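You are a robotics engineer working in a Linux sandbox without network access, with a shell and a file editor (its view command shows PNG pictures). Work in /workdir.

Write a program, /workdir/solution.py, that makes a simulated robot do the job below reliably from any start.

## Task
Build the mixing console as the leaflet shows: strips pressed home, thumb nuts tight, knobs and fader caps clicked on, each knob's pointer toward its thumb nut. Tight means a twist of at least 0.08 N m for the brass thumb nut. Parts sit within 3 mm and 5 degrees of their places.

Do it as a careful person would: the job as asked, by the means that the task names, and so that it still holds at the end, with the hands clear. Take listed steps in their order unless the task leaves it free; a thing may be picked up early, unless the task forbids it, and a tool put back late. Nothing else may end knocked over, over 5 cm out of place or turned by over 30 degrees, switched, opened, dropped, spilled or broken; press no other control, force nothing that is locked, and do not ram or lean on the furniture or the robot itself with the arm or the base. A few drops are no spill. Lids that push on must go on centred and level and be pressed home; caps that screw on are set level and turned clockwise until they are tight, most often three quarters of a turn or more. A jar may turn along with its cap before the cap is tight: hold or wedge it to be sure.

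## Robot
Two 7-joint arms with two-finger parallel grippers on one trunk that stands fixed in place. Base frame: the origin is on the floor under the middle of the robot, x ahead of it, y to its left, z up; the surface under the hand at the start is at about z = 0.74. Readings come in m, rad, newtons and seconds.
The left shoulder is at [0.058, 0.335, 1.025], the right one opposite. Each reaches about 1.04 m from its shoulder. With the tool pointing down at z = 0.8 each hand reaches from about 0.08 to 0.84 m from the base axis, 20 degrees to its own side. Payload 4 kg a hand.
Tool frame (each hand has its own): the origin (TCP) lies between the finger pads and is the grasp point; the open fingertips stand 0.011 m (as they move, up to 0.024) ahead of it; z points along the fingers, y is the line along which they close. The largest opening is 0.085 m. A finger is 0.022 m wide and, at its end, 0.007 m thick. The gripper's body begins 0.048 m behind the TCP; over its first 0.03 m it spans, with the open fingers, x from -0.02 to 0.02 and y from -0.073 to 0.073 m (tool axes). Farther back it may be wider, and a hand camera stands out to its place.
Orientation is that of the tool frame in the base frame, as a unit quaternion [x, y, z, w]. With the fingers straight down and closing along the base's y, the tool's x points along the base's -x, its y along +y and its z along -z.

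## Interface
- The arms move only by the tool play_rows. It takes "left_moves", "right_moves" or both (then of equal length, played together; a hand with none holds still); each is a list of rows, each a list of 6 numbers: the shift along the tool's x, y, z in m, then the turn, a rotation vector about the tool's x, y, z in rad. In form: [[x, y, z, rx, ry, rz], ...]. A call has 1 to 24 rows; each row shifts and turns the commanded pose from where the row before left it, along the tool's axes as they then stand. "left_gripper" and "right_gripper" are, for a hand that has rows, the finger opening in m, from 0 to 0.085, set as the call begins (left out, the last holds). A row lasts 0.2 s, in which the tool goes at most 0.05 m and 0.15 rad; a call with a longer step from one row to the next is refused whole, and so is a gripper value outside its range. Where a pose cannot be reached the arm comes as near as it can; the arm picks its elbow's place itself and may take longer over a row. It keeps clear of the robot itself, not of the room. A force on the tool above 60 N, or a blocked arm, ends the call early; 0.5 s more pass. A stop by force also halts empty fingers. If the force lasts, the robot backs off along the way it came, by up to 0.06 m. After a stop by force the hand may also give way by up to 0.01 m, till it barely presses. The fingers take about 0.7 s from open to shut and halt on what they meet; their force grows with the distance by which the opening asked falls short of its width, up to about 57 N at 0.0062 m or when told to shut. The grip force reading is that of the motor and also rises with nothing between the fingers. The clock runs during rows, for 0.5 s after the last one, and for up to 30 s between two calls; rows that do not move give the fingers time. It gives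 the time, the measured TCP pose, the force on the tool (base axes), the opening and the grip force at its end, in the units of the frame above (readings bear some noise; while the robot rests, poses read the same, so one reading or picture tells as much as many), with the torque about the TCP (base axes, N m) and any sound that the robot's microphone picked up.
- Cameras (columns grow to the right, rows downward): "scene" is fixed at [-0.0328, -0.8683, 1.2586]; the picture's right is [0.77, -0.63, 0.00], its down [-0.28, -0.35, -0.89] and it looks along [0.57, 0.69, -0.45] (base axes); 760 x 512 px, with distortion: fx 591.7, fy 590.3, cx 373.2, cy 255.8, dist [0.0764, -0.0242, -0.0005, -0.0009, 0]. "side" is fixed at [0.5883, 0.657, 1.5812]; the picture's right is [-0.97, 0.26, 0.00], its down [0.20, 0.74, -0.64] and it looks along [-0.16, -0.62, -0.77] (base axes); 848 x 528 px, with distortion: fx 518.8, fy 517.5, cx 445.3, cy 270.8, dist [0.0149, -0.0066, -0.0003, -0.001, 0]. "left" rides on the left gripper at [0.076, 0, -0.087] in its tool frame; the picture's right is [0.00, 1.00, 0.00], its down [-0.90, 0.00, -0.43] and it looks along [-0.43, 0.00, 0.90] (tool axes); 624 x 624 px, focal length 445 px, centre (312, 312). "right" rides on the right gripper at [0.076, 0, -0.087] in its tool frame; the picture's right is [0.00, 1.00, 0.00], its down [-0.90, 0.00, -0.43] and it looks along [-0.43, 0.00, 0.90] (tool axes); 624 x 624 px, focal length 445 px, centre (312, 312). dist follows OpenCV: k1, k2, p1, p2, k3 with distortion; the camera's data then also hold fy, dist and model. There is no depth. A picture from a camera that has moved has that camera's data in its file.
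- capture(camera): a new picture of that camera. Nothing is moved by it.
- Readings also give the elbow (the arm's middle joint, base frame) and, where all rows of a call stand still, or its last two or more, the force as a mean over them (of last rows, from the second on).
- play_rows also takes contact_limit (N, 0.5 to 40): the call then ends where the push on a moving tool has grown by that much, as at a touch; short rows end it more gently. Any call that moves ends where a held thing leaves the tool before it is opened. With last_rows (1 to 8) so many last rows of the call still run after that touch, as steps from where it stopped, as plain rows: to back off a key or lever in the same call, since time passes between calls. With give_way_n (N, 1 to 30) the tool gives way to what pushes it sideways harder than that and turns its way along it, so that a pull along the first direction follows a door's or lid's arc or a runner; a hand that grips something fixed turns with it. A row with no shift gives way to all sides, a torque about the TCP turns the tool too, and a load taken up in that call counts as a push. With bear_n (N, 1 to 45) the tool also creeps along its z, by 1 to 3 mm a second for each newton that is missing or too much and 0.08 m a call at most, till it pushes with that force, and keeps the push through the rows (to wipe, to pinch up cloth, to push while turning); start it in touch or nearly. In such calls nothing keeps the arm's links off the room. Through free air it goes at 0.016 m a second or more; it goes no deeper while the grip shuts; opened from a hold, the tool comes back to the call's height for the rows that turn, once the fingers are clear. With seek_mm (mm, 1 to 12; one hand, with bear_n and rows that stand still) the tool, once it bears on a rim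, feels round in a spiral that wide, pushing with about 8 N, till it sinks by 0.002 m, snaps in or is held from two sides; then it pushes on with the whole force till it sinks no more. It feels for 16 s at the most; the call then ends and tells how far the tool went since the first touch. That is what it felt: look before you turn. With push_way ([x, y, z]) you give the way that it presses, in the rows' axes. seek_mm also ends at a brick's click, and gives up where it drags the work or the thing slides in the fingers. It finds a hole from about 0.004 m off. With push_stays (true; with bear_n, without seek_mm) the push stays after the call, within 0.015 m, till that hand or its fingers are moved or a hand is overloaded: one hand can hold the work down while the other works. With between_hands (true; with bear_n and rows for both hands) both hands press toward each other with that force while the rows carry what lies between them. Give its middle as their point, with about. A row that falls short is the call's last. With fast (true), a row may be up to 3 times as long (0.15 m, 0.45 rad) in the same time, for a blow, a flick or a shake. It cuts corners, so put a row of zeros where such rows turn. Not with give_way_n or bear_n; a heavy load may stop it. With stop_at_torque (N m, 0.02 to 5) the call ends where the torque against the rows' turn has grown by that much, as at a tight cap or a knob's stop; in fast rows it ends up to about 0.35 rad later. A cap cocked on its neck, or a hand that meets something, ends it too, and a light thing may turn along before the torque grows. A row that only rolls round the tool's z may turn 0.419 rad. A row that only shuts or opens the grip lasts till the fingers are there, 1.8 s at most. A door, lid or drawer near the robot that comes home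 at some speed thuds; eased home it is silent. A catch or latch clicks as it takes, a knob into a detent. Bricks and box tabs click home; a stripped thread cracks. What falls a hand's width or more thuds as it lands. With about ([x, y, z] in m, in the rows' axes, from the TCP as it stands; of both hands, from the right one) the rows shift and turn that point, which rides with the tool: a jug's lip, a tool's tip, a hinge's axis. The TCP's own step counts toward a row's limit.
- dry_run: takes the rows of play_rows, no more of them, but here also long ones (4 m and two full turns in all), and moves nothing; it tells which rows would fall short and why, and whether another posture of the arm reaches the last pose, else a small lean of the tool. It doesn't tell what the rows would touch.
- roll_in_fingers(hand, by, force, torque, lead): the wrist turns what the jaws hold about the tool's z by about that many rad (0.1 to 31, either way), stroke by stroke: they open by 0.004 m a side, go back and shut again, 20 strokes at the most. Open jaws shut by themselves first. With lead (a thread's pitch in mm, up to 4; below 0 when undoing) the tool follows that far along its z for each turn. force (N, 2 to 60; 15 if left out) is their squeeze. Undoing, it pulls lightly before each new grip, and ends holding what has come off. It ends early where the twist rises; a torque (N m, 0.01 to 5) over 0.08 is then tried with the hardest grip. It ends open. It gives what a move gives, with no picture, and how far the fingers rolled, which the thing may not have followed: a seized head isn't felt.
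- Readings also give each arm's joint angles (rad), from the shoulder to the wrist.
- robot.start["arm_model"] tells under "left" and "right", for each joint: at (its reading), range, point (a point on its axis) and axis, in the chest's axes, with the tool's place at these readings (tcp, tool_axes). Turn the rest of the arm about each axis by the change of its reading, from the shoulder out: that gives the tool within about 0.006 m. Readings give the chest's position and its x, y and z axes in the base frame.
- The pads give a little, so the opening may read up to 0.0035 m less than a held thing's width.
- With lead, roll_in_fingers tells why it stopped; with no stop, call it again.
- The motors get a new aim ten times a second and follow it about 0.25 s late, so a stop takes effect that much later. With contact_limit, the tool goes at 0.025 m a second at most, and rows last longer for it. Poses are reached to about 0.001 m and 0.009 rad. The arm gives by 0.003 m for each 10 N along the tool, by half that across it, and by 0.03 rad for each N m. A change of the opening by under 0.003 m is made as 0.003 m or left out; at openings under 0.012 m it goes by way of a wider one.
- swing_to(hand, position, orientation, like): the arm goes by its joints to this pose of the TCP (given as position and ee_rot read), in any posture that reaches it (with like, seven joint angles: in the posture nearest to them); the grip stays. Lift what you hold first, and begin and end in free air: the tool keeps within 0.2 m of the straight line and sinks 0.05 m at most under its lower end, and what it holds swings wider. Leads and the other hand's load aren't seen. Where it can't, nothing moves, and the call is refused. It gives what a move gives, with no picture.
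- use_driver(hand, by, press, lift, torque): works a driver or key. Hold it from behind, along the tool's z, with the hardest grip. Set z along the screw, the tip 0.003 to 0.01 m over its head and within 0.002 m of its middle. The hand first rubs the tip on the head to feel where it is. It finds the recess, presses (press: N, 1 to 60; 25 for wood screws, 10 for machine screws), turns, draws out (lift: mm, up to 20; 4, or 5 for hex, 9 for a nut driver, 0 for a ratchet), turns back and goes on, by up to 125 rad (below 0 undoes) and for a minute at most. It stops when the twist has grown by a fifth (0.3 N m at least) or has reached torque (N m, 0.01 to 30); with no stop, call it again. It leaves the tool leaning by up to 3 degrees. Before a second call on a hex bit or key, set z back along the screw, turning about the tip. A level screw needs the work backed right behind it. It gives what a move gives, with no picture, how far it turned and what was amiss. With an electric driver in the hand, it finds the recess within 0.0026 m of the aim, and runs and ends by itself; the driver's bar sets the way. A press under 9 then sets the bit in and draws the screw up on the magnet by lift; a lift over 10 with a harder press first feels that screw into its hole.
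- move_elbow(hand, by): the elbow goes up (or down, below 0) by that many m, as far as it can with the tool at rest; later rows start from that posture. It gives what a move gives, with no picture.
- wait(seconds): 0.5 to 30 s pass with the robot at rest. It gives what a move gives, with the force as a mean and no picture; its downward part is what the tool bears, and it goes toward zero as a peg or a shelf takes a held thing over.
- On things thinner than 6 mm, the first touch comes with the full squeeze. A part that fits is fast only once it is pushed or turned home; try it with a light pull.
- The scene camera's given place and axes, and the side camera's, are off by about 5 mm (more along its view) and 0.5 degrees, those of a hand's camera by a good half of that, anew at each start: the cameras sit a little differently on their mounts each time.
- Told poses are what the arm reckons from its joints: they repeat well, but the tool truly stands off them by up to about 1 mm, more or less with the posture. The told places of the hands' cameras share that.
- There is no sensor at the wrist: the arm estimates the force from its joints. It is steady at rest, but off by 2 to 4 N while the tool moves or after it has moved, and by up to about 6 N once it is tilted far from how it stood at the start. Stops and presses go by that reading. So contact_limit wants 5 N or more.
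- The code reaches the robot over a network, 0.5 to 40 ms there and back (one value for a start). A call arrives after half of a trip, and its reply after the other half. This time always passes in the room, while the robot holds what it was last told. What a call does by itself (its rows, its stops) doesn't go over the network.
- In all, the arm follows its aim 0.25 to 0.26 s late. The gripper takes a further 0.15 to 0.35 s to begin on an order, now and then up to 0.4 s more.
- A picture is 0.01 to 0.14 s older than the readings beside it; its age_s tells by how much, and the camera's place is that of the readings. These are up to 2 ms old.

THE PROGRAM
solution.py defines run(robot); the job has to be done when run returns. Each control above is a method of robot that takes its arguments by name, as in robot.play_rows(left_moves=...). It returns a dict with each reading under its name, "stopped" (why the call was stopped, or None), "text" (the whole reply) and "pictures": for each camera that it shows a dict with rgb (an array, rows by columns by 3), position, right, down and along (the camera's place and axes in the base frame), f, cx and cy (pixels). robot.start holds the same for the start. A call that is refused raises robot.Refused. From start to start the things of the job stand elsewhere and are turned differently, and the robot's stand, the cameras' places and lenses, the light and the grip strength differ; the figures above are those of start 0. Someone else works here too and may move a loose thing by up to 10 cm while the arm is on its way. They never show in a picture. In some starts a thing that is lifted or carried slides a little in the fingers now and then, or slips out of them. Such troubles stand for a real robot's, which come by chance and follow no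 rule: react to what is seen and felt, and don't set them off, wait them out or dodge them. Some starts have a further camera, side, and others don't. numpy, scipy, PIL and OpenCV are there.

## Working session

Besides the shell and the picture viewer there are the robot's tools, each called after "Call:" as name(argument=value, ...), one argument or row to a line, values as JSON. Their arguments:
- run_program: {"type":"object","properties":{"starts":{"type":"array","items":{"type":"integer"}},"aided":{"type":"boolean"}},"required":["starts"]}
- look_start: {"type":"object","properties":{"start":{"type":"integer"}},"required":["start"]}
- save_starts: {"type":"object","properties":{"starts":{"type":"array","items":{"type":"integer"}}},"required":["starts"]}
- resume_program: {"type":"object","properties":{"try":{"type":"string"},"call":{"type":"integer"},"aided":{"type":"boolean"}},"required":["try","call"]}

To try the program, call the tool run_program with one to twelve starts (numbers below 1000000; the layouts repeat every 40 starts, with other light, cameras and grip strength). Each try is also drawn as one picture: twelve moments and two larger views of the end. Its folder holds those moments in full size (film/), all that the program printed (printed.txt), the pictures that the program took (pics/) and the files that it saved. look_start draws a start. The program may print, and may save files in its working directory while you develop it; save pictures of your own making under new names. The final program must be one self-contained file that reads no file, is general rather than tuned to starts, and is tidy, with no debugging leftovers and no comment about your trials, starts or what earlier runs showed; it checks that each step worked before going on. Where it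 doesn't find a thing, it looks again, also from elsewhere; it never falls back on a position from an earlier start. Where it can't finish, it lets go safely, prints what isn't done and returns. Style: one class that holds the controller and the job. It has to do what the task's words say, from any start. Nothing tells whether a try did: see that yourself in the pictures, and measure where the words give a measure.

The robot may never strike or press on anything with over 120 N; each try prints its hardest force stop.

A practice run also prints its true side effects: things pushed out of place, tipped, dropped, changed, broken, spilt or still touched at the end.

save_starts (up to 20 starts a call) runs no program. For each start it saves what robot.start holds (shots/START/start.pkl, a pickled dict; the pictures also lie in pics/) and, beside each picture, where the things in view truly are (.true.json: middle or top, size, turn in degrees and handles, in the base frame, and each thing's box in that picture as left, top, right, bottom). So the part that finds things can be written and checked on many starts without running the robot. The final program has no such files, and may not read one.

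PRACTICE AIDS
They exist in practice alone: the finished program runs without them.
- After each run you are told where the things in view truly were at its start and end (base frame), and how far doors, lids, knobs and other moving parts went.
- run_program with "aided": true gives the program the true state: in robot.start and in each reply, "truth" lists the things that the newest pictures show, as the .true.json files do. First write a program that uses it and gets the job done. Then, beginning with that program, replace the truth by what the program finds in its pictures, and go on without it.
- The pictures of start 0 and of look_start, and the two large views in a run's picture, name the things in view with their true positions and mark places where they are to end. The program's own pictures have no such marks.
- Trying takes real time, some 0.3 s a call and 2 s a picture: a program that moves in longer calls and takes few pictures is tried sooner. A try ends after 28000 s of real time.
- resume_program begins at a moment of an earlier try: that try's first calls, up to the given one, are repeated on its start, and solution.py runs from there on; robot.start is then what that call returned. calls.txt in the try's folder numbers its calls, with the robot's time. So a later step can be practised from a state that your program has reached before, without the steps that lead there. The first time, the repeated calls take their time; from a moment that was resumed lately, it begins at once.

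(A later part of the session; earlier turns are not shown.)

Call:
run_program(
  starts=[3002,3054,3085,3143,3169,3211,3275,3298,3340,3386,3431,3477],
  aided=false,
)

```text
start 3002: the program ran to its end; ended at 1499 s after 579 calls; force stops 0; side effects: none; picture: runs/034_start3002/film.png
truly, at the start (base frame, m): console frame middle [0.51, -0.039, 0.772], turned -97.0 degrees; red channel strip middle [0.698, -0.373, 0.76], turned 28.0 degrees; yellow channel strip middle [0.562, 0.143, 0.772], turned -93.0 degrees; green channel strip middle [0.646, 0.215, 0.772], turned -92.0 degrees; blue channel strip middle [0.567, -0.218, 0.772], turned -92.0 degrees; brass thumb nut middle [0.584, -0.357, 0.747], turned -64.0 degrees; brass thumb nut middle [0.352, -0.14, 0.747], turned 180.0 degrees; brass thumb nut middle [0.37, 0.265, 0.747], turned 120.0 degrees; brass thumb nut middle [0.71, 0.292, 0.747], turned -107.0 degrees; large red knob middle [0.498, 0.214, 0.749], turned -119.0 degrees; large yellow knob middle [0.7, -0.207, 0.749], turned 23.0 degrees; large green knob middle [0.516, -0.537, 0.749], turned -180.0 degrees; large blue knob middle [0.683, 0.046, 0.749], turned -29.0 degrees; small red knob middle [0.58, 0.313, 0.749], turned -147.0 degrees; small yellow knob middle [0.368, -0.426, 0.749], turned 28.0 degrees; small green knob middle [0.447, -0.505, 0.749], turned 67.0 degrees
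truly, at the end (base frame, m): console frame middle [0.51, -0.039, 0.772], turned -98.0 degrees; red channel strip middle [0.53, 0.049, 0.783], turned -98.0 degrees; yellow channel strip middle [0.524, 0.007, 0.782], turned -98.0 degrees; green channel strip middle [0.519, -0.035, 0.783], turned -97.0 degrees; blue channel strip middle [0.513, -0.076, 0.783], turned -98.0 degrees; brass thumb nut middle [0.589, -0.086, 0.801], turned -164.0 degrees; brass thumb nut middle [0.605, 0.039, 0.801], turned 84.0 degrees; brass thumb nut middle [0.594, -0.045, 0.801], turned 26.0 degrees; brass thumb nut middle [0.6, -0.003, 0.801], turned 157.0 degrees; large red knob middle [0.57, 0.043, 0.804], turned -97.0 degrees; large yellow knob middle [0.565, 0.002, 0.804], turned -97.0 degrees; large green knob middle [0.56, -0.04, 0.804], turned -97.0 degrees; large blue knob middle [0.554, -0.082, 0.804], turned -98.0 degrees; small red knob middle [0.539, 0.047, 0.804], turned -98.0 degrees; small yellow knob middle [0.533, 0.006, 0.804], turned -98.0 degrees; small green knob middle [0.528, -0.036, 0.804], turned -97.0 degrees
The console is built.

start 3054: the program ran to its end; ended at 1674 s after 681 calls; force stops 0; side effects: none; picture: runs/034_start3054/film.png
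truly, at the start (base frame, m): console frame middle [0.686, 0.01, 0.772], turned 3.0 degrees; red channel strip middle [0.725, -0.242, 0.772], turned -90.0 degrees; yellow channel strip middle [0.625, 0.177, 0.772], turned -79.0 degrees; green channel strip middle [0.739, 0.262, 0.772], turned -93.0 degrees; blue channel strip middle [0.673, -0.163, 0.76], turned -83.0 degrees; brass thumb nut middle [0.514, -0.291, 0.747], turned -103.0 degrees; brass thumb nut middle [0.856, -0.286, 0.747], turned -172.0 degrees; brass thumb nut middle [0.575, 0.444, 0.747], turned -34.0 degrees; brass thumb nut middle [0.802, 0.182, 0.747], turned -48.0 degrees; large red knob middle [0.748, 0.424, 0.749], turned -24.0 degrees; large yellow knob middle [0.714, -0.458, 0.749], turned -84.0 degrees; large green knob middle [0.551, -0.358, 0.749], turned -43.0 degrees; large blue knob middle [0.487, 0.219, 0.749], turned -168.0 degrees; small red knob middle [0.476, 0.285, 0.749], turned -167.0 degrees; small yellow knob middle [0.808, -0.357, 0.749], turned 141.0 degrees; small green knob middle [0.788, -0.414, 0.749], turned 179.0 degrees
truly, at the end (base frame, m): console frame middle [0.643, -0.004, 0.772], turned -7.0 degrees; red channel strip middle [0.555, 0.015, 0.783], turned -7.0 degrees; yellow channel strip middle [0.596, 0.01, 0.783], turned -7.0 degrees; green channel strip middle [0.638, 0.005, 0.783], turned -7.0 degrees; blue channel strip middle [0.68, 0.0, 0.783], turned -7.0 degrees; brass thumb nut middle [0.647, 0.081, 0.801], turned -109.0 degrees; brass thumb nut middle [0.689, 0.076, 0.801], turned -174.0 degrees; brass thumb nut middle [0.606, 0.086, 0.801], turned -41.0 degrees; brass thumb nut middle [0.564, 0.091, 0.801], turned -51.0 degrees;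 large red knob middle [0.56, 0.056, 0.804], turned -7.0 degrees; large yellow knob middle [0.601, 0.051, 0.804], turned -7.0 degrees; large green knob middle [0.643, 0.046, 0.804], turned -7.0 degrees; large blue knob middle [0.685, 0.041, 0.804], turned -7.0 degrees; small red knob middle [0.556, 0.024, 0.804], turned -8.0 degrees; small yellow knob middle [0.598, 0.019, 0.804], turned -6.0 degrees; small green knob middle [0.639, 0.014, 0.804], turned -8.0 degrees
The console is built.

start 3085: the program ran to its end; ended at 1629 s after 660 calls; force stops 0; side effects: none; picture: runs/034_start3085/film.png
truly, at the start (base frame, m): console frame middle [0.563, -0.041, 0.772], turned -87.0 degrees; red channel strip middle [0.646, -0.298, 0.76], turned 86.0 degrees; yellow channel strip middle [0.627, 0.139, 0.772], turned -89.0 degrees; green channel strip middle [0.724, 0.22, 0.76], turned 89.0 degrees; blue channel strip middle [0.57, -0.221, 0.772], turned -94.0 degrees; brass thumb nut middle [0.82, -0.451, 0.747], turned -79.0 degrees; brass thumb nut middle [0.494, -0.311, 0.747], turned 62.0 degrees; brass thumb nut middle [0.763, 0.458, 0.747], turned 104.0 degrees; brass thumb nut middle [0.703, 0.463, 0.747], turned 100.0 degrees; large red knob middle [0.574, 0.404, 0.749], turned 120.0 degrees; large yellow knob middle [0.59, -0.478, 0.749], turned 30.0 degrees; large green knob middle [0.586, -0.389, 0.749], turned -157.0 degrees; large blue knob middle [0.582, 0.216, 0.749], turned -40.0 degrees; small red knob middle [0.382, 0.331, 0.749], turned -164.0 degrees; small yellow knob middle [0.431, -0.378, 0.749], turned 31.0 degrees; small green knob middle [0.483, -0.4, 0.749], turned -20.0 degrees
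truly, at the end (base frame, m): console frame middle [0.563, -0.041, 0.772], turned -87.0 degrees; red channel strip middle [0.567, 0.049, 0.783], turned -87.0 degrees; yellow channel strip middle [0.569, 0.007, 0.783], turned -87.0 degrees; green channel strip middle [0.571, -0.035, 0.783], turned -86.0 degrees; blue channel strip middle [0.574, -0.076, 0.783], turned -87.0 degrees; brass thumb nut middle [0.65, -0.072, 0.801], turned -158.0 degrees; brass thumb nut middle [0.642, 0.054, 0.801], turned -22.0 degrees; brass thumb nut middle [0.647, -0.03, 0.801], turned 22.0 degrees; brass thumb nut middle [0.645, 0.012, 0.801], turned 16.0 degrees; large red knob middle [0.607, 0.052, 0.804], turned -87.0 degrees; large yellow knob middle [0.61, 0.01, 0.804], turned -87.0 degrees; large green knob middle [0.612, -0.032, 0.804], turned -86.0 degrees; large blue knob middle [0.615, -0.074, 0.804], turned -87.0 degrees; small red knob middle [0.576, 0.05, 0.804], turned -86.0 degrees; small yellow knob middle [0.578, 0.008, 0.804], turned -85.0 degrees; small green knob middle [0.58, -0.034, 0.804], turned -86.0 degrees
thumb nut of the green strip: the nut has slipped
The console is built.

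start 3143: the program ran to its end; ended at 1616 s after 652 calls; force stops 0; side effects: none; picture: runs/034_start3143/film.png
truly, at the start (base frame, m): console frame middle [0.655, -0.086, 0.772], turned -93.0 degrees; red channel strip middle [0.621, -0.349, 0.772], turned -91.0 degrees; yellow channel strip middle [0.603, 0.106, 0.772], turned -91.0 degrees; green channel strip middle [0.632, 0.22, 0.76], turned -93.0 degrees; blue channel strip middle [0.624, -0.284, 0.772], turned -93.0 degrees; brass thumb nut middle [0.682, -0.557, 0.747], turned 165.0 degrees; brass thumb nut middle [0.646, -0.61, 0.747], turned -54.0 degrees; brass thumb nut middle [0.387, 0.153, 0.747], turned -131.0 degrees; brass thumb nut middle [0.84, 0.222, 0.747], turned 117.0 degrees; large red knob middle [0.467, 0.079, 0.749], turned 120.0 degrees; large yellow knob middle [0.72, -0.511, 0.749], turned 46.0 degrees; large green knob middle [0.578, -0.423, 0.749], turned -155.0 degrees; large blue knob middle [0.688, 0.319, 0.749], turned 118.0 degrees; small red knob middle [0.518, 0.351, 0.749], turned -52.0 degrees; small yellow knob middle [0.621, -0.513, 0.749], turned -104.0 degrees; small green knob middle [0.464, -0.252, 0.749], turned -171.0 degrees
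truly, at the end (base frame, m): console frame middle [0.618, -0.099, 0.772], turned -79.0 degrees; red channel strip middle [0.608, -0.009, 0.783], turned -79.0 degrees; yellow channel strip middle [0.616, -0.05, 0.783], turned -79.0 degrees; green channel strip middle [0.625, -0.091, 0.783], turned -79.0 degrees; blue channel strip middle [0.633, -0.132, 0.783], turned -79.0 degrees; brass thumb nut middle [0.699, -0.076, 0.801], turned 89.0 degrees; brass thumb nut middle [0.708, -0.117, 0.801], turned -131.0 degrees; brass thumb nut middle [0.683, 0.006, 0.801], turned 153.0 degrees; brass thumb nut middle [0.691, -0.035, 0.801], turned 41.0 degrees; large red knob middle [0.648, -0.001, 0.804], turned -79.0 degrees; large yellow knob middle [0.657, -0.042, 0.804], turned -78.0 degrees; large green knob middle [0.665, -0.083, 0.804], turned -78.0 degrees; large blue knob middle [0.673, -0.124, 0.804], turned -79.0 degrees; small red knob middle [0.617, -0.007, 0.804], turned -78.0 degrees; small yellow knob middle [0.625, -0.048, 0.804], turned -78.0 degrees; small green knob middle [0.634, -0.089, 0.804], turned -79.0 degrees
The console is built.

start 3169: the program ran to its end; ended at 1711 s after 749 calls; force stops 0; side effects: none; picture: runs/034_start3169/film.png
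truly, at the start (base frame, m): console frame middle [0.542, 0.071, 0.772], turned -90.0 degrees; red channel strip middle [0.572, -0.216, 0.772], turned -95.0 degrees; yellow channel strip middle [0.558, 0.246, 0.772], turned -87.0 degrees; green channel strip middle [0.564, 0.312, 0.772], turned -88.0 degrees; blue channel strip middle [0.605, -0.125, 0.772], turned -83.0 degrees; brass thumb nut middle [0.718, -0.276, 0.747], turned -34.0 degrees; brass thumb nut middle [0.358, -0.218, 0.747], turned 9.0 degrees; brass thumb nut middle [0.695, 0.342, 0.747], turned 131.0 degrees; brass thumb nut middle [0.698, 0.496, 0.747], turned -176.0 degrees; large red knob middle [0.475, 0.39, 0.749], turned -120.0 degrees; large yellow knob middle [0.748, -0.388, 0.749], turned -80.0 degrees; large green knob middle [0.429, -0.472, 0.749], turned 84.0 degrees; large blue knob middle [0.639, 0.478, 0.749], turned 110.0 degrees; small red knob middle [0.558, 0.369, 0.749], turned 35.0 degrees; small yellow knob middle [0.593, -0.392, 0.749], turned 154.0 degrees; small green knob middle [0.682, 0.046, 0.749], turned -87.0 degrees
truly, at the end (base frame, m): console frame middle [0.542, 0.071, 0.772], turned -90.0 degrees; red channel strip middle [0.55, 0.161, 0.783], turned -90.0 degrees; yellow channel strip middle [0.551, 0.119, 0.783], turned -90.0 degrees; green channel strip middle [0.551, 0.077, 0.783], turned -90.0 degrees; blue channel strip middle [0.551, 0.035, 0.783], turned -89.0 degrees; brass thumb nut middle [0.627, 0.036, 0.801], turned -121.0 degrees; brass thumb nut middle [0.626, 0.162, 0.801], turned -79.0 degrees; brass thumb nut middle [0.627, 0.12, 0.801], turned 42.0 degrees; brass thumb nut middle [0.627, 0.078, 0.801], turned 96.0 degrees; large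 red knob middle [0.591, 0.161, 0.804], turned -90.0 degrees; large yellow knob middle [0.592, 0.119, 0.804], turned -89.0 degrees; large green knob middle [0.592, 0.077, 0.804], turned -90.0 degrees; large blue knob middle [0.592, 0.035, 0.804], turned -89.0 degrees; small red knob middle [0.559, 0.161, 0.804], turned -89.0 degrees; small yellow knob middle [0.56, 0.119, 0.804], turned -90.0 degrees; small green knob middle [0.56, 0.077, 0.804], turned -89.0 degrees
green large knob: the large knob has slipped
The console is built.

start 3211: the program ran to its end; ended at 1512 s after 625 calls; force stops 0; side effects: none; picture: runs/034_start3211/film.png
truly, at the start (base frame, m): console frame middle [0.533, 0.055, 0.772], turned 89.0 degrees; red channel strip middle [0.61, -0.182, 0.772], turned -92.0 degrees; yellow channel strip middle [0.687, 0.232, 0.76], turned 90.0 degrees; green channel strip middle [0.625, 0.343, 0.772], turned -95.0 degrees; blue channel strip middle [0.626, -0.115, 0.772], turned -91.0 degrees; brass thumb nut middle [0.699, -0.021, 0.747], turned 6.0 degrees; brass thumb nut middle [0.739, -0.259, 0.747], turned -102.0 degrees; brass thumb nut middle [0.679, 0.512, 0.747], turned 61.0 degrees; brass thumb nut middle [0.424, 0.33, 0.747], turned -144.0 degrees; large red knob middle [0.747, 0.526, 0.749], turned 80.0 degrees; large yellow knob middle [0.666, -0.237, 0.749], turned -72.0 degrees; large green knob middle [0.463, -0.418, 0.749], turned 104.0 degrees; large blue knob middle [0.623, 0.445, 0.749], turned -76.0 degrees; small red knob middle [0.572, 0.437, 0.749], turned -160.0 degrees; small yellow knob middle [0.738, -0.323, 0.749], turned -17.0 degrees; small green knob middle [0.555, -0.435, 0.749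], turned 82.0 degrees
truly, at the end (base frame, m): console frame middle [0.533, 0.055, 0.772], turned 89.0 degrees; red channel strip middle [0.522, -0.035, 0.783], turned 89.0 degrees; yellow channel strip middle [0.523, 0.007, 0.783], turned 89.0 degrees; green channel strip middle [0.524, 0.049, 0.783], turned 89.0 degrees; blue channel strip middle [0.525, 0.091, 0.783], turned 89.0 degrees; brass thumb nut middle [0.446, -0.033, 0.801], turned 97.0 degrees; brass thumb nut middle [0.448, 0.051, 0.801], turned -9.0 degrees; brass thumb nut middle [0.449, 0.093, 0.801], turned -162.0 degrees; brass thumb nut middle [0.447, 0.009, 0.801], turned -55.0 degrees; large red knob middle [0.481, -0.034, 0.804], turned 90.0 degrees; large yellow knob middle [0.482, 0.008, 0.804], turned 90.0 degrees; large green knob middle [0.483, 0.05, 0.804], turned 88.0 degrees; large blue knob middle [0.484, 0.092, 0.804], turned 88.0 degrees; small red knob middle [0.513, -0.035, 0.804], turned 89.0 degrees; small yellow knob middle [0.514, 0.007, 0.804], turned 89.0 degrees; small green knob middle [0.515, 0.049, 0.804], turned 88.0 degrees
thumb nut of the red strip: the nut has slipped
thumb nut of the blue strip: the nut has slipped
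The console is built.

start 3275: the program ran to its end; ended at 1755 s after 740 calls; force stops 0; side effects: none; picture: runs/034_start3275/film.png
truly, at the start (base frame, m): console frame middle [0.619, 0.006, 0.772], turned -86.0 degrees; red channel strip middle [0.515, -0.255, 0.76], turned 86.0 degrees; yellow channel strip middle [0.628, 0.178, 0.772], turned -90.0 degrees; green channel strip middle [0.633, 0.267, 0.772], turned -86.0 degrees; blue channel strip middle [0.626, -0.166, 0.772], turned -91.0 degrees; brass thumb nut middle [0.686, -0.329, 0.747], turned -130.0 degrees; brass thumb nut middle [0.794, -0.277, 0.747], turned 12.0 degrees; brass thumb nut middle [0.81, 0.244, 0.747], turned -141.0 degrees; brass thumb nut middle [0.7, 0.39, 0.747], turned 37.0 degrees; large red knob middle [0.649, 0.526, 0.749], turned -142.0 degrees; large yellow knob middle [0.526, -0.37, 0.749], turned -39.0 degrees; large green knob middle [0.823, -0.39, 0.749], turned -11.0 degrees; large blue knob middle [0.444, 0.24, 0.749], turned 31.0 degrees; small red knob middle [0.4, 0.312, 0.749], turned -108.0 degrees; small yellow knob middle [0.635, -0.468, 0.749], turned -29.0 degrees; small green knob middle [0.624, -0.422, 0.749], turned 131.0 degrees
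truly, at the end (base frame, m): console frame middle [0.597, 0.004, 0.772], turned -86.0 degrees; red channel strip middle [0.599, 0.094, 0.783], turned -87.0 degrees; yellow channel strip middle [0.602, 0.052, 0.783], turned -87.0 degrees; green channel strip middle [0.605, 0.01, 0.783], turned -87.0 degrees; blue channel strip middle [0.608, -0.032, 0.783], turned -87.0 degrees; brass thumb nut middle [0.675, 0.099, 0.801], turned 144.0 degrees; brass thumb nut middle [0.683, -0.027, 0.801], turned -79.0 degrees; brass thumb nut middle [0.678, 0.057, 0.801], turned 133.0 degrees; brass thumb nut middle [0.681, 0.015, 0.801], turned -47.0 degrees; large red knob middle [0.64, 0.096, 0.804], turned -87.0 degrees; large yellow knob middle [0.643, 0.055, 0.804], turned -87.0 degrees; large green knob middle [0.646, 0.013, 0.804], turned -86.0 degrees; large blue knob middle [0.648, -0.029, 0.804], turned -86.0 degrees; small red knob middle [0.608, 0.095, 0.804], turned -87.0 degrees; small yellow knob middle [0.611, 0.053, 0.804], turned -86.0 degrees; small green knob middle [0.614, 0.011, 0.804], turned -88.0 degrees
red large knob: the large knob sits askew in the fingers
blue large knob: the large knob has slipped
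green cap: the cap has slipped
The console is built.

start 3298: the program ran to its end; ended at 1455 s after 565 calls; force stops 0; side effects: none; picture: runs/034_start3298/film.png
truly, at the start (base frame, m): console frame middle [0.48, -0.064, 0.772], turned 3.0 degrees; red channel strip middle [0.515, -0.329, 0.772], turned -90.0 degrees; yellow channel strip middle [0.523, 0.097, 0.772], turned -93.0 degrees; green channel strip middle [0.52, 0.159, 0.772], turned -89.0 degrees; blue channel strip middle [0.431, -0.252, 0.772], turned -78.0 degrees; brass thumb nut middle [0.301, -0.328, 0.747], turned -99.0 degrees; brass thumb nut middle [0.701, -0.409, 0.747], turned 156.0 degrees; brass thumb nut middle [0.492, 0.312, 0.747], turned -156.0 degrees; brass thumb nut middle [0.648, 0.09, 0.747], turned -90.0 degrees; large red knob middle [0.59, 0.27, 0.749], turned 112.0 degrees; large yellow knob middle [0.522, -0.488, 0.749], turned 49.0 degrees; large green knob middle [0.492, -0.399, 0.749], turned -167.0 degrees; large blue knob middle [0.603, 0.366, 0.749], turned -37.0 degrees; small red knob middle [0.561, 0.218, 0.749], turned -59.0 degrees; small yellow knob middle [0.648, -0.128, 0.749], turned -81.0 degrees; small green knob middle [0.628, -0.23, 0.749], turned 171.0 degrees
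truly, at the end (base frame, m): console frame middle [0.48, -0.064, 0.772], turned 3.0 degrees; red channel strip middle [0.389, -0.06, 0.783], turned 3.0 degrees; yellow channel strip middle [0.431, -0.058, 0.783], turned 3.0 degrees; green channel strip middle [0.473, -0.056, 0.783], turned 3.0 degrees; blue channel strip middle [0.515, -0.054, 0.783], turned 3.0 degrees; brass thumb nut middle [0.47, 0.02, 0.801], turned -94.0 degrees; brass thumb nut middle [0.512, 0.022, 0.801], turned 158.0 degrees; brass thumb nut middle [0.428, 0.018, 0.801], turned -149.0 degrees; brass thumb nut middle [0.386, 0.016, 0.801], turned -87.0 degrees; large red knob middle [0.387, -0.019, 0.804], turned 3.0 degrees; large yellow knob middle [0.429, -0.017, 0.804], turned 2.0 degrees; large green knob middle [0.471, -0.015, 0.804], turned 3.0 degrees; large blue knob middle [0.513, -0.013, 0.804], turned 2.0 degrees; small red knob middle [0.389, -0.051, 0.804], turned 3.0 degrees; small yellow knob middle [0.431, -0.049, 0.804], turned 1.0 degrees; small green knob middle [0.473, -0.047, 0.804], turned 2.0 degrees
The console is built.

start 3340: the program ran to its end; ended at 1975 s after 864 calls; force stops 0; side effects: none; picture: runs/034_start3340/film.png
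truly, at the start (base frame, m): console frame middle [0.633, -0.034, 0.772], turned -88.0 degrees; red channel strip middle [0.677, -0.345, 0.76], turned -88.0 degrees; yellow channel strip middle [0.674, 0.152, 0.772], turned -103.0 degrees; green channel strip middle [0.916, 0.211, 0.76], turned 142.0 degrees; blue channel strip middle [0.632, -0.231, 0.76], turned 89.0 degrees; brass thumb nut middle [0.499, -0.169, 0.747], turned -86.0 degrees; brass thumb nut middle [0.936, -0.387, 0.747], turned 38.0 degrees; brass thumb nut middle [0.559, 0.483, 0.747], turned -129.0 degrees; brass thumb nut middle [0.805, 0.459, 0.747], turned -104.0 degrees; large red knob middle [0.773, 0.393, 0.749], turned -151.0 degrees; large yellow knob middle [0.576, -0.583, 0.749], turned 138.0 degrees; large green knob middle [0.477, -0.359, 0.749], turned 30.0 degrees; large blue knob middle [0.465, 0.183, 0.749], turned 108.0 degrees; small red knob middle [0.515, 0.294, 0.749], turned -115.0 degrees; small yellow knob middle [0.844, -0.385, 0.749], turned 94.0 degrees; small green knob middle [0.601, -0.486, 0.749], turned 60.0 degrees
truly, at the end (base frame, m): console frame middle [0.595, -0.031, 0.772], turned -89.0 degrees; red channel strip middle [0.601, 0.059, 0.783], turned -89.0 degrees; yellow channel strip middle [0.603, 0.017, 0.783], turned -89.0 degrees; green channel strip middle [0.604, -0.025, 0.783], turned -89.0 degrees; blue channel strip middle [0.605, -0.067, 0.783], turned -89.0 degrees; brass thumb nut middle [0.677, 0.061, 0.801], turned -167.0 degrees; brass thumb nut middle [0.681, -0.065, 0.801], turned -52.0 degrees; brass thumb nut middle [0.68, -0.023, 0.801], turned 144.0 degrees; brass thumb nut middle [0.678, 0.019, 0.801], turned 131.0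 degrees; large red knob middle [0.642, 0.059, 0.804], turned -89.0 degrees; large yellow knob middle [0.644, 0.018, 0.804], turned -89.0 degrees; large green knob middle [0.645, -0.024, 0.804], turned -88.0 degrees; large blue knob middle [0.646, -0.066, 0.804], turned -88.0 degrees; small red knob middle [0.61, 0.059, 0.804], turned -89.0 degrees; small yellow knob middle [0.612, 0.017, 0.804], turned -88.0 degrees; small green knob middle [0.613, -0.025, 0.804], turned -87.0 degrees
thumb nut of the yellow strip: the nut has slipped
yellow large knob: the large knob has slipped
yellow large knob: the large knob has slipped
The console is built.

start 3386: the program ran to its end; ended at 1530 s after 632 calls; force stops 0; side effects: none; picture: runs/034_start3386/film.png
truly, at the start (base frame, m): console frame middle [0.525, 0.064, 0.772], turned 90.0 degrees; red channel strip middle [0.539, -0.192, 0.76], turned 98.0 degrees; yellow channel strip middle [0.532, 0.232, 0.772], turned -89.0 degrees; green channel strip middle [0.378, 0.343, 0.76], turned 3.0 degrees; blue channel strip middle [0.578, -0.099, 0.772], turned -90.0 degrees; brass thumb nut middle [0.567, -0.455, 0.747], turned 87.0 degrees; brass thumb nut middle [0.617, -0.376, 0.747], turned -99.0 degrees; brass thumb nut middle [0.768, 0.452, 0.747], turned -134.0 degrees; brass thumb nut middle [0.582, 0.379, 0.747], turned -175.0 degrees; large red knob middle [0.646, 0.349, 0.749], turned 83.0 degrees; large yellow knob middle [0.63, -0.277, 0.749], turned 165.0 degrees; large green knob middle [0.717, -0.34, 0.749], turned 54.0 degrees; large blue knob middle [0.476, 0.481, 0.749], turned 137.0 degrees; small red knob middle [0.656, 0.239, 0.749], turned 154.0 degrees;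 small yellow knob middle [0.404, -0.396, 0.749], turned -49.0 degrees; small green knob middle [0.714, -0.187, 0.749], turned -180.0 degrees
truly, at the end (base frame, m): console frame middle [0.525, 0.064, 0.772], turned 90.0 degrees; red channel strip middle [0.517, -0.026, 0.783], turned 90.0 degrees; yellow channel strip middle [0.516, 0.016, 0.783], turned 91.0 degrees; green channel strip middle [0.516, 0.058, 0.783], turned 91.0 degrees; blue channel strip middle [0.516, 0.1, 0.783], turned 91.0 degrees; brass thumb nut middle [0.44, 0.057, 0.801], turned -179.0 degrees; brass thumb nut middle [0.44, 0.015, 0.801], turned -7.0 degrees; brass thumb nut middle [0.44, 0.099, 0.801], turned -46.0 degrees; brass thumb nut middle [0.441, -0.027, 0.801], turned -84.0 degrees; large red knob middle [0.476, -0.026, 0.804], turned 91.0 degrees; large yellow knob middle [0.475, 0.015, 0.804], turned 90.0 degrees; large green knob middle [0.475, 0.057, 0.804], turned 91.0 degrees; large blue knob middle [0.475, 0.099, 0.804], turned 90.0 degrees; small red knob middle [0.508, -0.026, 0.804], turned 89.0 degrees; small yellow knob middle [0.507, 0.016, 0.804], turned 90.0 degrees; small green knob middle [0.507, 0.058, 0.804], turned 92.0 degrees
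The console is built.

start 3431: the program ran to its end; ended at 1494 s after 582 calls; force stops 0; side effects: none; picture: runs/034_start3431/film.png
truly, at the start (base frame, m): console frame middle [0.457, -0.05, 0.772], turned 4.0 degrees; red channel strip middle [0.625, -0.305, 0.76], turned 84.0 degrees; yellow channel strip middle [0.598, 0.147, 0.772], turned -82.0 degrees; green channel strip middle [0.507, 0.334, 0.76], turned 2.0 degrees; blue channel strip middle [0.549, -0.218, 0.772], turned -96.0 degrees; brass thumb nut middle [0.61, -0.483, 0.747], turned 137.0 degrees; brass thumb nut middle [0.735, -0.512, 0.747], turned -60.0 degrees; brass thumb nut middle [0.635, 0.5, 0.747], turned 128.0 degrees; brass thumb nut middle [0.357, 0.227, 0.747], turned 57.0 degrees; large red knob middle [0.366, 0.119, 0.749], turned 13.0 degrees; large yellow knob middle [0.517, -0.423, 0.749], turned -179.0 degrees; large green knob middle [0.535, -0.521, 0.749], turned -121.0 degrees; large blue knob middle [0.69, 0.313, 0.749], turned -26.0 degrees; small red knob middle [0.611, 0.318, 0.749], turned 133.0 degrees; small yellow knob middle [0.381, -0.247, 0.749], turned -27.0 degrees; small green knob middle [0.714, -0.389, 0.749], turned 41.0 degrees
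truly, at the end (base frame, m): console frame middle [0.457, -0.05, 0.772], turned 4.0 degrees; red channel strip middle [0.367, -0.047, 0.783], turned 4.0 degrees; yellow channel strip middle [0.409, -0.044, 0.783], turned 4.0 degrees; green channel strip middle [0.451, -0.041, 0.783], turned 4.0 degrees; blue channel strip middle [0.493, -0.039, 0.783], turned 3.0 degrees; brass thumb nut middle [0.446, 0.034, 0.801], turned 143.0 degrees; brass thumb nut middle [0.488, 0.037, 0.801], turned -56.0 degrees; brass thumb nut middle [0.404, 0.032, 0.801], turned 134.0 degrees; brass thumb nut middle [0.362, 0.029, 0.801], turned 61.0 degrees; large red knob middle [0.364, -0.006, 0.804], turned 2.0 degrees; large yellow knob middle [0.406, -0.003, 0.804], turned 4.0 degrees; large green knob middle [0.448, -0.001, 0.804], turned 4.0 degrees; large blue knob middle [0.49, 0.002, 0.804], turned 4.0 degrees; small red knob middle [0.366, -0.038, 0.804], turned 4.0 degrees; small yellow knob middle [0.408, -0.035, 0.804], turned 4.0 degrees; small green knob middle [0.45, -0.033, 0.804], turned 3.0 degrees
The console is built.

start 3477: the program ran to its end; ended at 1752 s after 748 calls; force stops 0; side effects: none; picture: runs/034_start3477/film.png
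truly, at the start (base frame, m): console frame middle [0.695, 0.028, 0.772], turned 0.0 degrees; red channel strip middle [0.638, -0.21, 0.772], turned -87.0 degrees; yellow channel strip middle [0.666, 0.223, 0.772], turned -86.0 degrees; green channel strip middle [0.766, 0.5, 0.76], turned 5.0 degrees; blue channel strip middle [0.616, -0.132, 0.772], turned -81.0 degrees; brass thumb nut middle [0.771, -0.2, 0.747], turned 99.0 degrees; brass thumb nut middle [0.764, -0.286, 0.747], turned -153.0 degrees; brass thumb nut middle [0.613, 0.566, 0.747], turned -112.0 degrees; brass thumb nut middle [0.62, 0.382, 0.747], turned -99.0 degrees; large red knob middle [0.81, 0.233, 0.749], turned -135.0 degrees; large yellow knob middle [0.577, -0.288, 0.749], turned 50.0 degrees; large green knob middle [0.692, -0.285, 0.749], turned 125.0 degrees; large blue knob middle [0.466, 0.211, 0.749], turned 99.0 degrees; small red knob middle [0.644, 0.283, 0.749], turned 41.0 degrees; small yellow knob middle [0.905, -0.228, 0.749], turned 4.0 degrees; small green knob middle [0.45, -0.26, 0.749], turned -107.0 degrees
truly, at the end (base frame, m): console frame middle [0.654, 0.042, 0.772], turned 0.0 degrees; red channel strip middle [0.564, 0.051, 0.783], turned 0.0 degrees; yellow channel strip middle [0.606, 0.051, 0.783], turned 0.0 degrees; green channel strip middle [0.648, 0.051, 0.783], turned 0.0 degrees; blue channel strip middle [0.69, 0.051, 0.783], turned 0.0 degrees; brass thumb nut middle [0.565, 0.127, 0.801], turned 103.0 degrees; brass thumb nut middle [0.691, 0.127, 0.801], turned -149.0 degrees; brass thumb nut middle [0.649, 0.127, 0.801], turned -113.0 degrees; brass thumb nut middle [0.607, 0.127, 0.801], turned -99.0 degrees; large red knob middle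 [0.565, 0.092, 0.804], turned 1.0 degrees; large yellow knob middle [0.607, 0.092, 0.804], turned 0.0 degrees; large green knob middle [0.648, 0.092, 0.804], turned 0.0 degrees; large blue knob middle [0.691, 0.092, 0.804], turned 1.0 degrees; small red knob middle [0.564, 0.06, 0.804], turned 0.0 degrees; small yellow knob middle [0.607, 0.06, 0.804], turned 1.0 degrees; small green knob middle [0.648, 0.06, 0.804], turned -1.0 degrees
blue strip: the strip has slipped
The console is built.
```

View /workdir/runs/034_start3275/film.png

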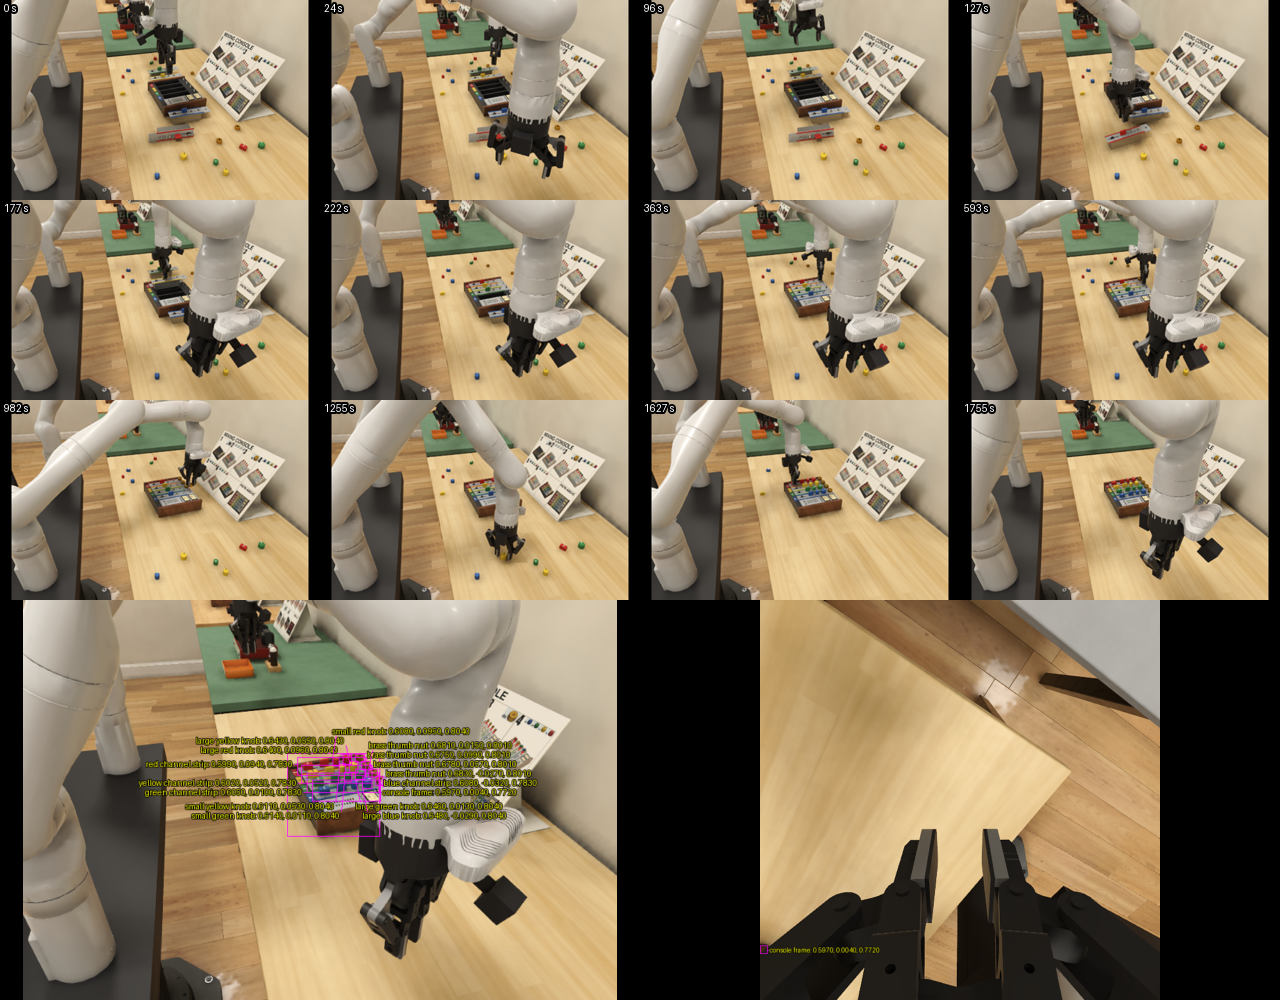

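```bash
cd /workdir; ls runs/034_start3275 runs/034_start3275/film; ls runs/034_start3275/pics | tail -6; for s in 3002 3054 3085 3143 3169 3211 3275 3298 3340 3386 3431 3477; do echo $s $(grep -c snap runs/034_start$s/calls.txt) $(ls runs/034_start$s/pics/*.png | wc -l); done; tail -5 runs/034_start3275/calls.txt | cut -c1-250
```

```text
runs/034_start3275:
calls.txt
film
film.png
pics
printed.txt
solution.py

runs/034_start3275/film:
00_0s.png
01_24s.png
02_96s.png
03_127s.png
04_177s.png
05_222s.png
06_363s.png
07_593s.png
08_982s.png
09_1255s.png
10_1627s.png
11_1755s.png
767_left.json
767_left.png
777_left.json
777_left.png
789_left.json
789_left.png
3002 0 85
3054 0 95
3085 0 94
3143 0 94
3169 0 112
3211 0 90
3275 0 107
3298 0 82
3340 0 127
3386 0 98
3431 0 87
3477 0 100
736 1746.7 s play_rows
737 1748.2 s play_rows
738 1748.9 s play_rows
739 1748.9 s capture
740 1754.5 s play_rows
```

```bash
cd /workdir && cat > dev/sheet.py <<'EOF'
import sys,glob,cv2,numpy as np
run=sys.argv[1]; starts=sys.argv[2:]
ims=[]
for s in starts:
    fs=sorted(glob.glob(f'/workdir/runs/{run}_start{s}/pics/*.png'),key=lambda f:int(f.split('/')[-1].split('_')[0]))
    im=cv2.imread(fs[-1])[:520]
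    cv2.putText(im,s,(8,28),0,0.9,(255,0,255),2); ims.append(im)
for k in range(0,len(ims),6):
    g=ims[k:k+6]
    while len(g)<6: g.append(np.zeros_like(g[0]))
    cv2.imwrite(f'/workdir/pics/end_{run}_{k//6}.png',np.vstack([np.hstack(g[:3]),np.hstack(g[3:])]))
EOF
python3 dev/sheet.py 034 3002 3054 3085 3143 3169 3211 3275 3298 3340 3386 3431 3477
```

```text
(no output)
```

View /workdir/pics/end_034_0.png

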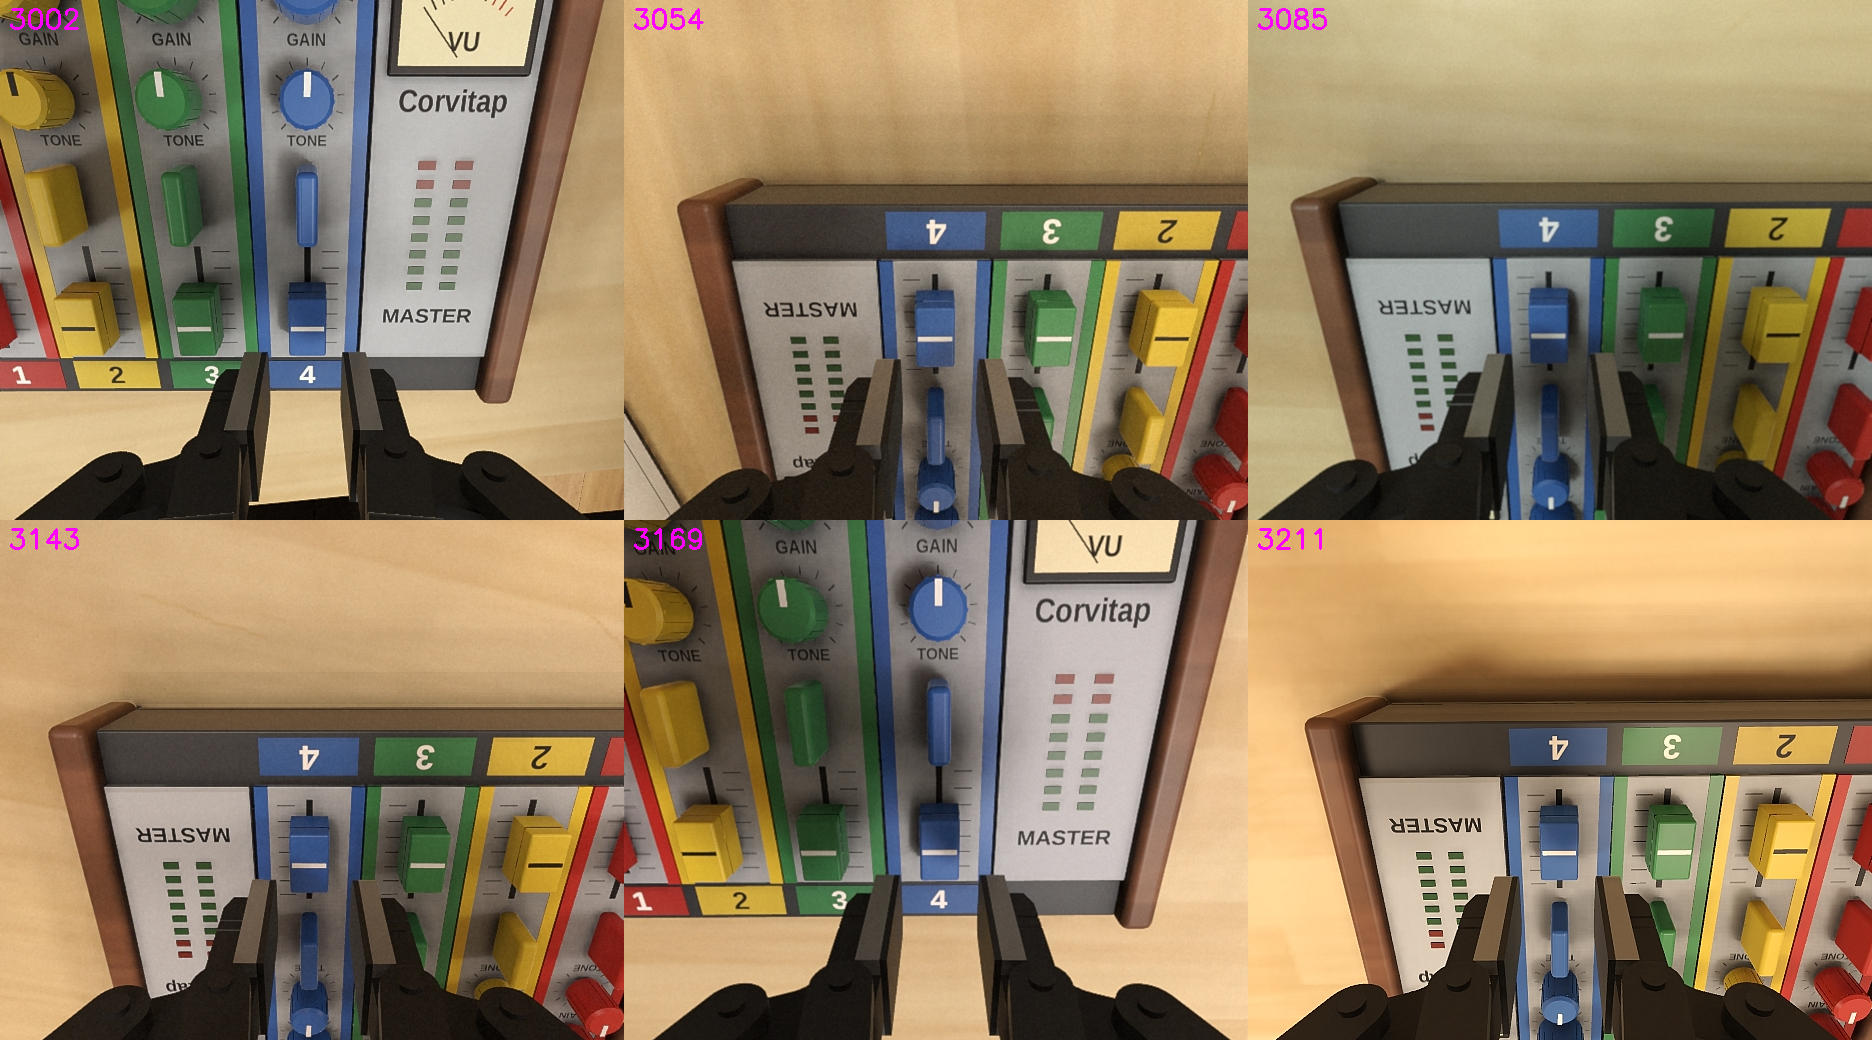

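View /workdir/pics/end_034_1.png

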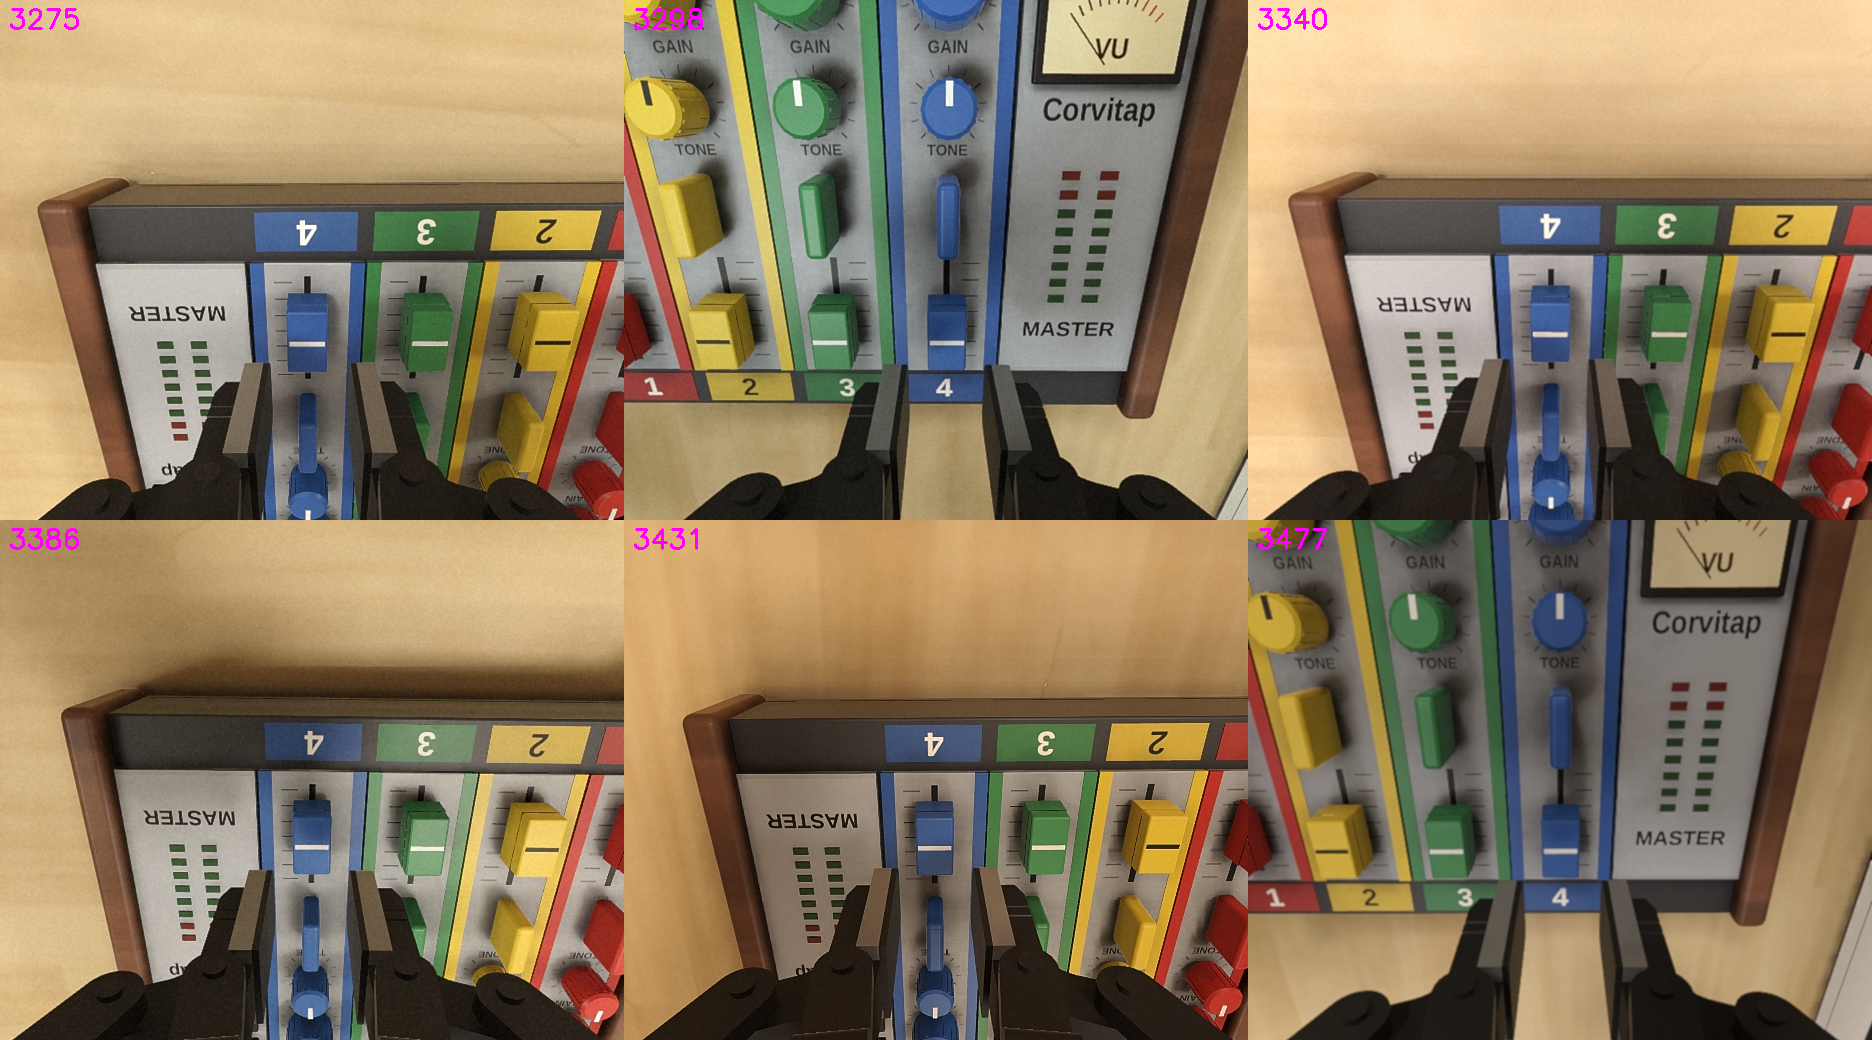

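```bash
cd /workdir && cat > dev/sheet2.py <<'EOF'
import sys,glob,cv2,json,numpy as np
run=sys.argv[1]; starts=sys.argv[2:]
ims=[]
for s in starts:
    fs=sorted(glob.glob(f'/workdir/runs/{run}_start{s}/pics/*.png'),key=lambda f:int(f.split('/')[-1].split('_')[0]))
    best=None
    # the latest close-up in which red lies near the middle, over the console
    for f in fs[::-1][:22]:
        im=cv2.imread(f).astype(int); c=im[270:380,270:450]
        red=((c[...,2]>1.8*c[...,1])&(c[...,2]>1.8*c[...,0])).mean()
        if red>0.1: best=f; break
    im=cv2.imread(best or fs[-1])[100:470,80:550]
    cv2.putText(im,s+' '+(best or '').split('/')[-1][:3],(8,28),0,0.8,(255,0,255),2); ims.append(np.ascontiguousarray(im))
cv2.imwrite(f'/workdir/pics/red_{run}.png',np.vstack([np.hstack(ims[k:k+4]) for k in range(0,len(ims),4)]))
EOF
sed -i 's/im=cv2.imread(best or fs\[-1\])\[100:470,80:550\]/im=np.ascontiguousarray(cv2.imread(best or fs[-1])[100:470,80:550])/' dev/sheet2.py
python3 dev/sheet2.py 034 3002 3054 3085 3143 3169 3211 3275 3298 3340 3386 3431 3477
```

```text
(no output)
```

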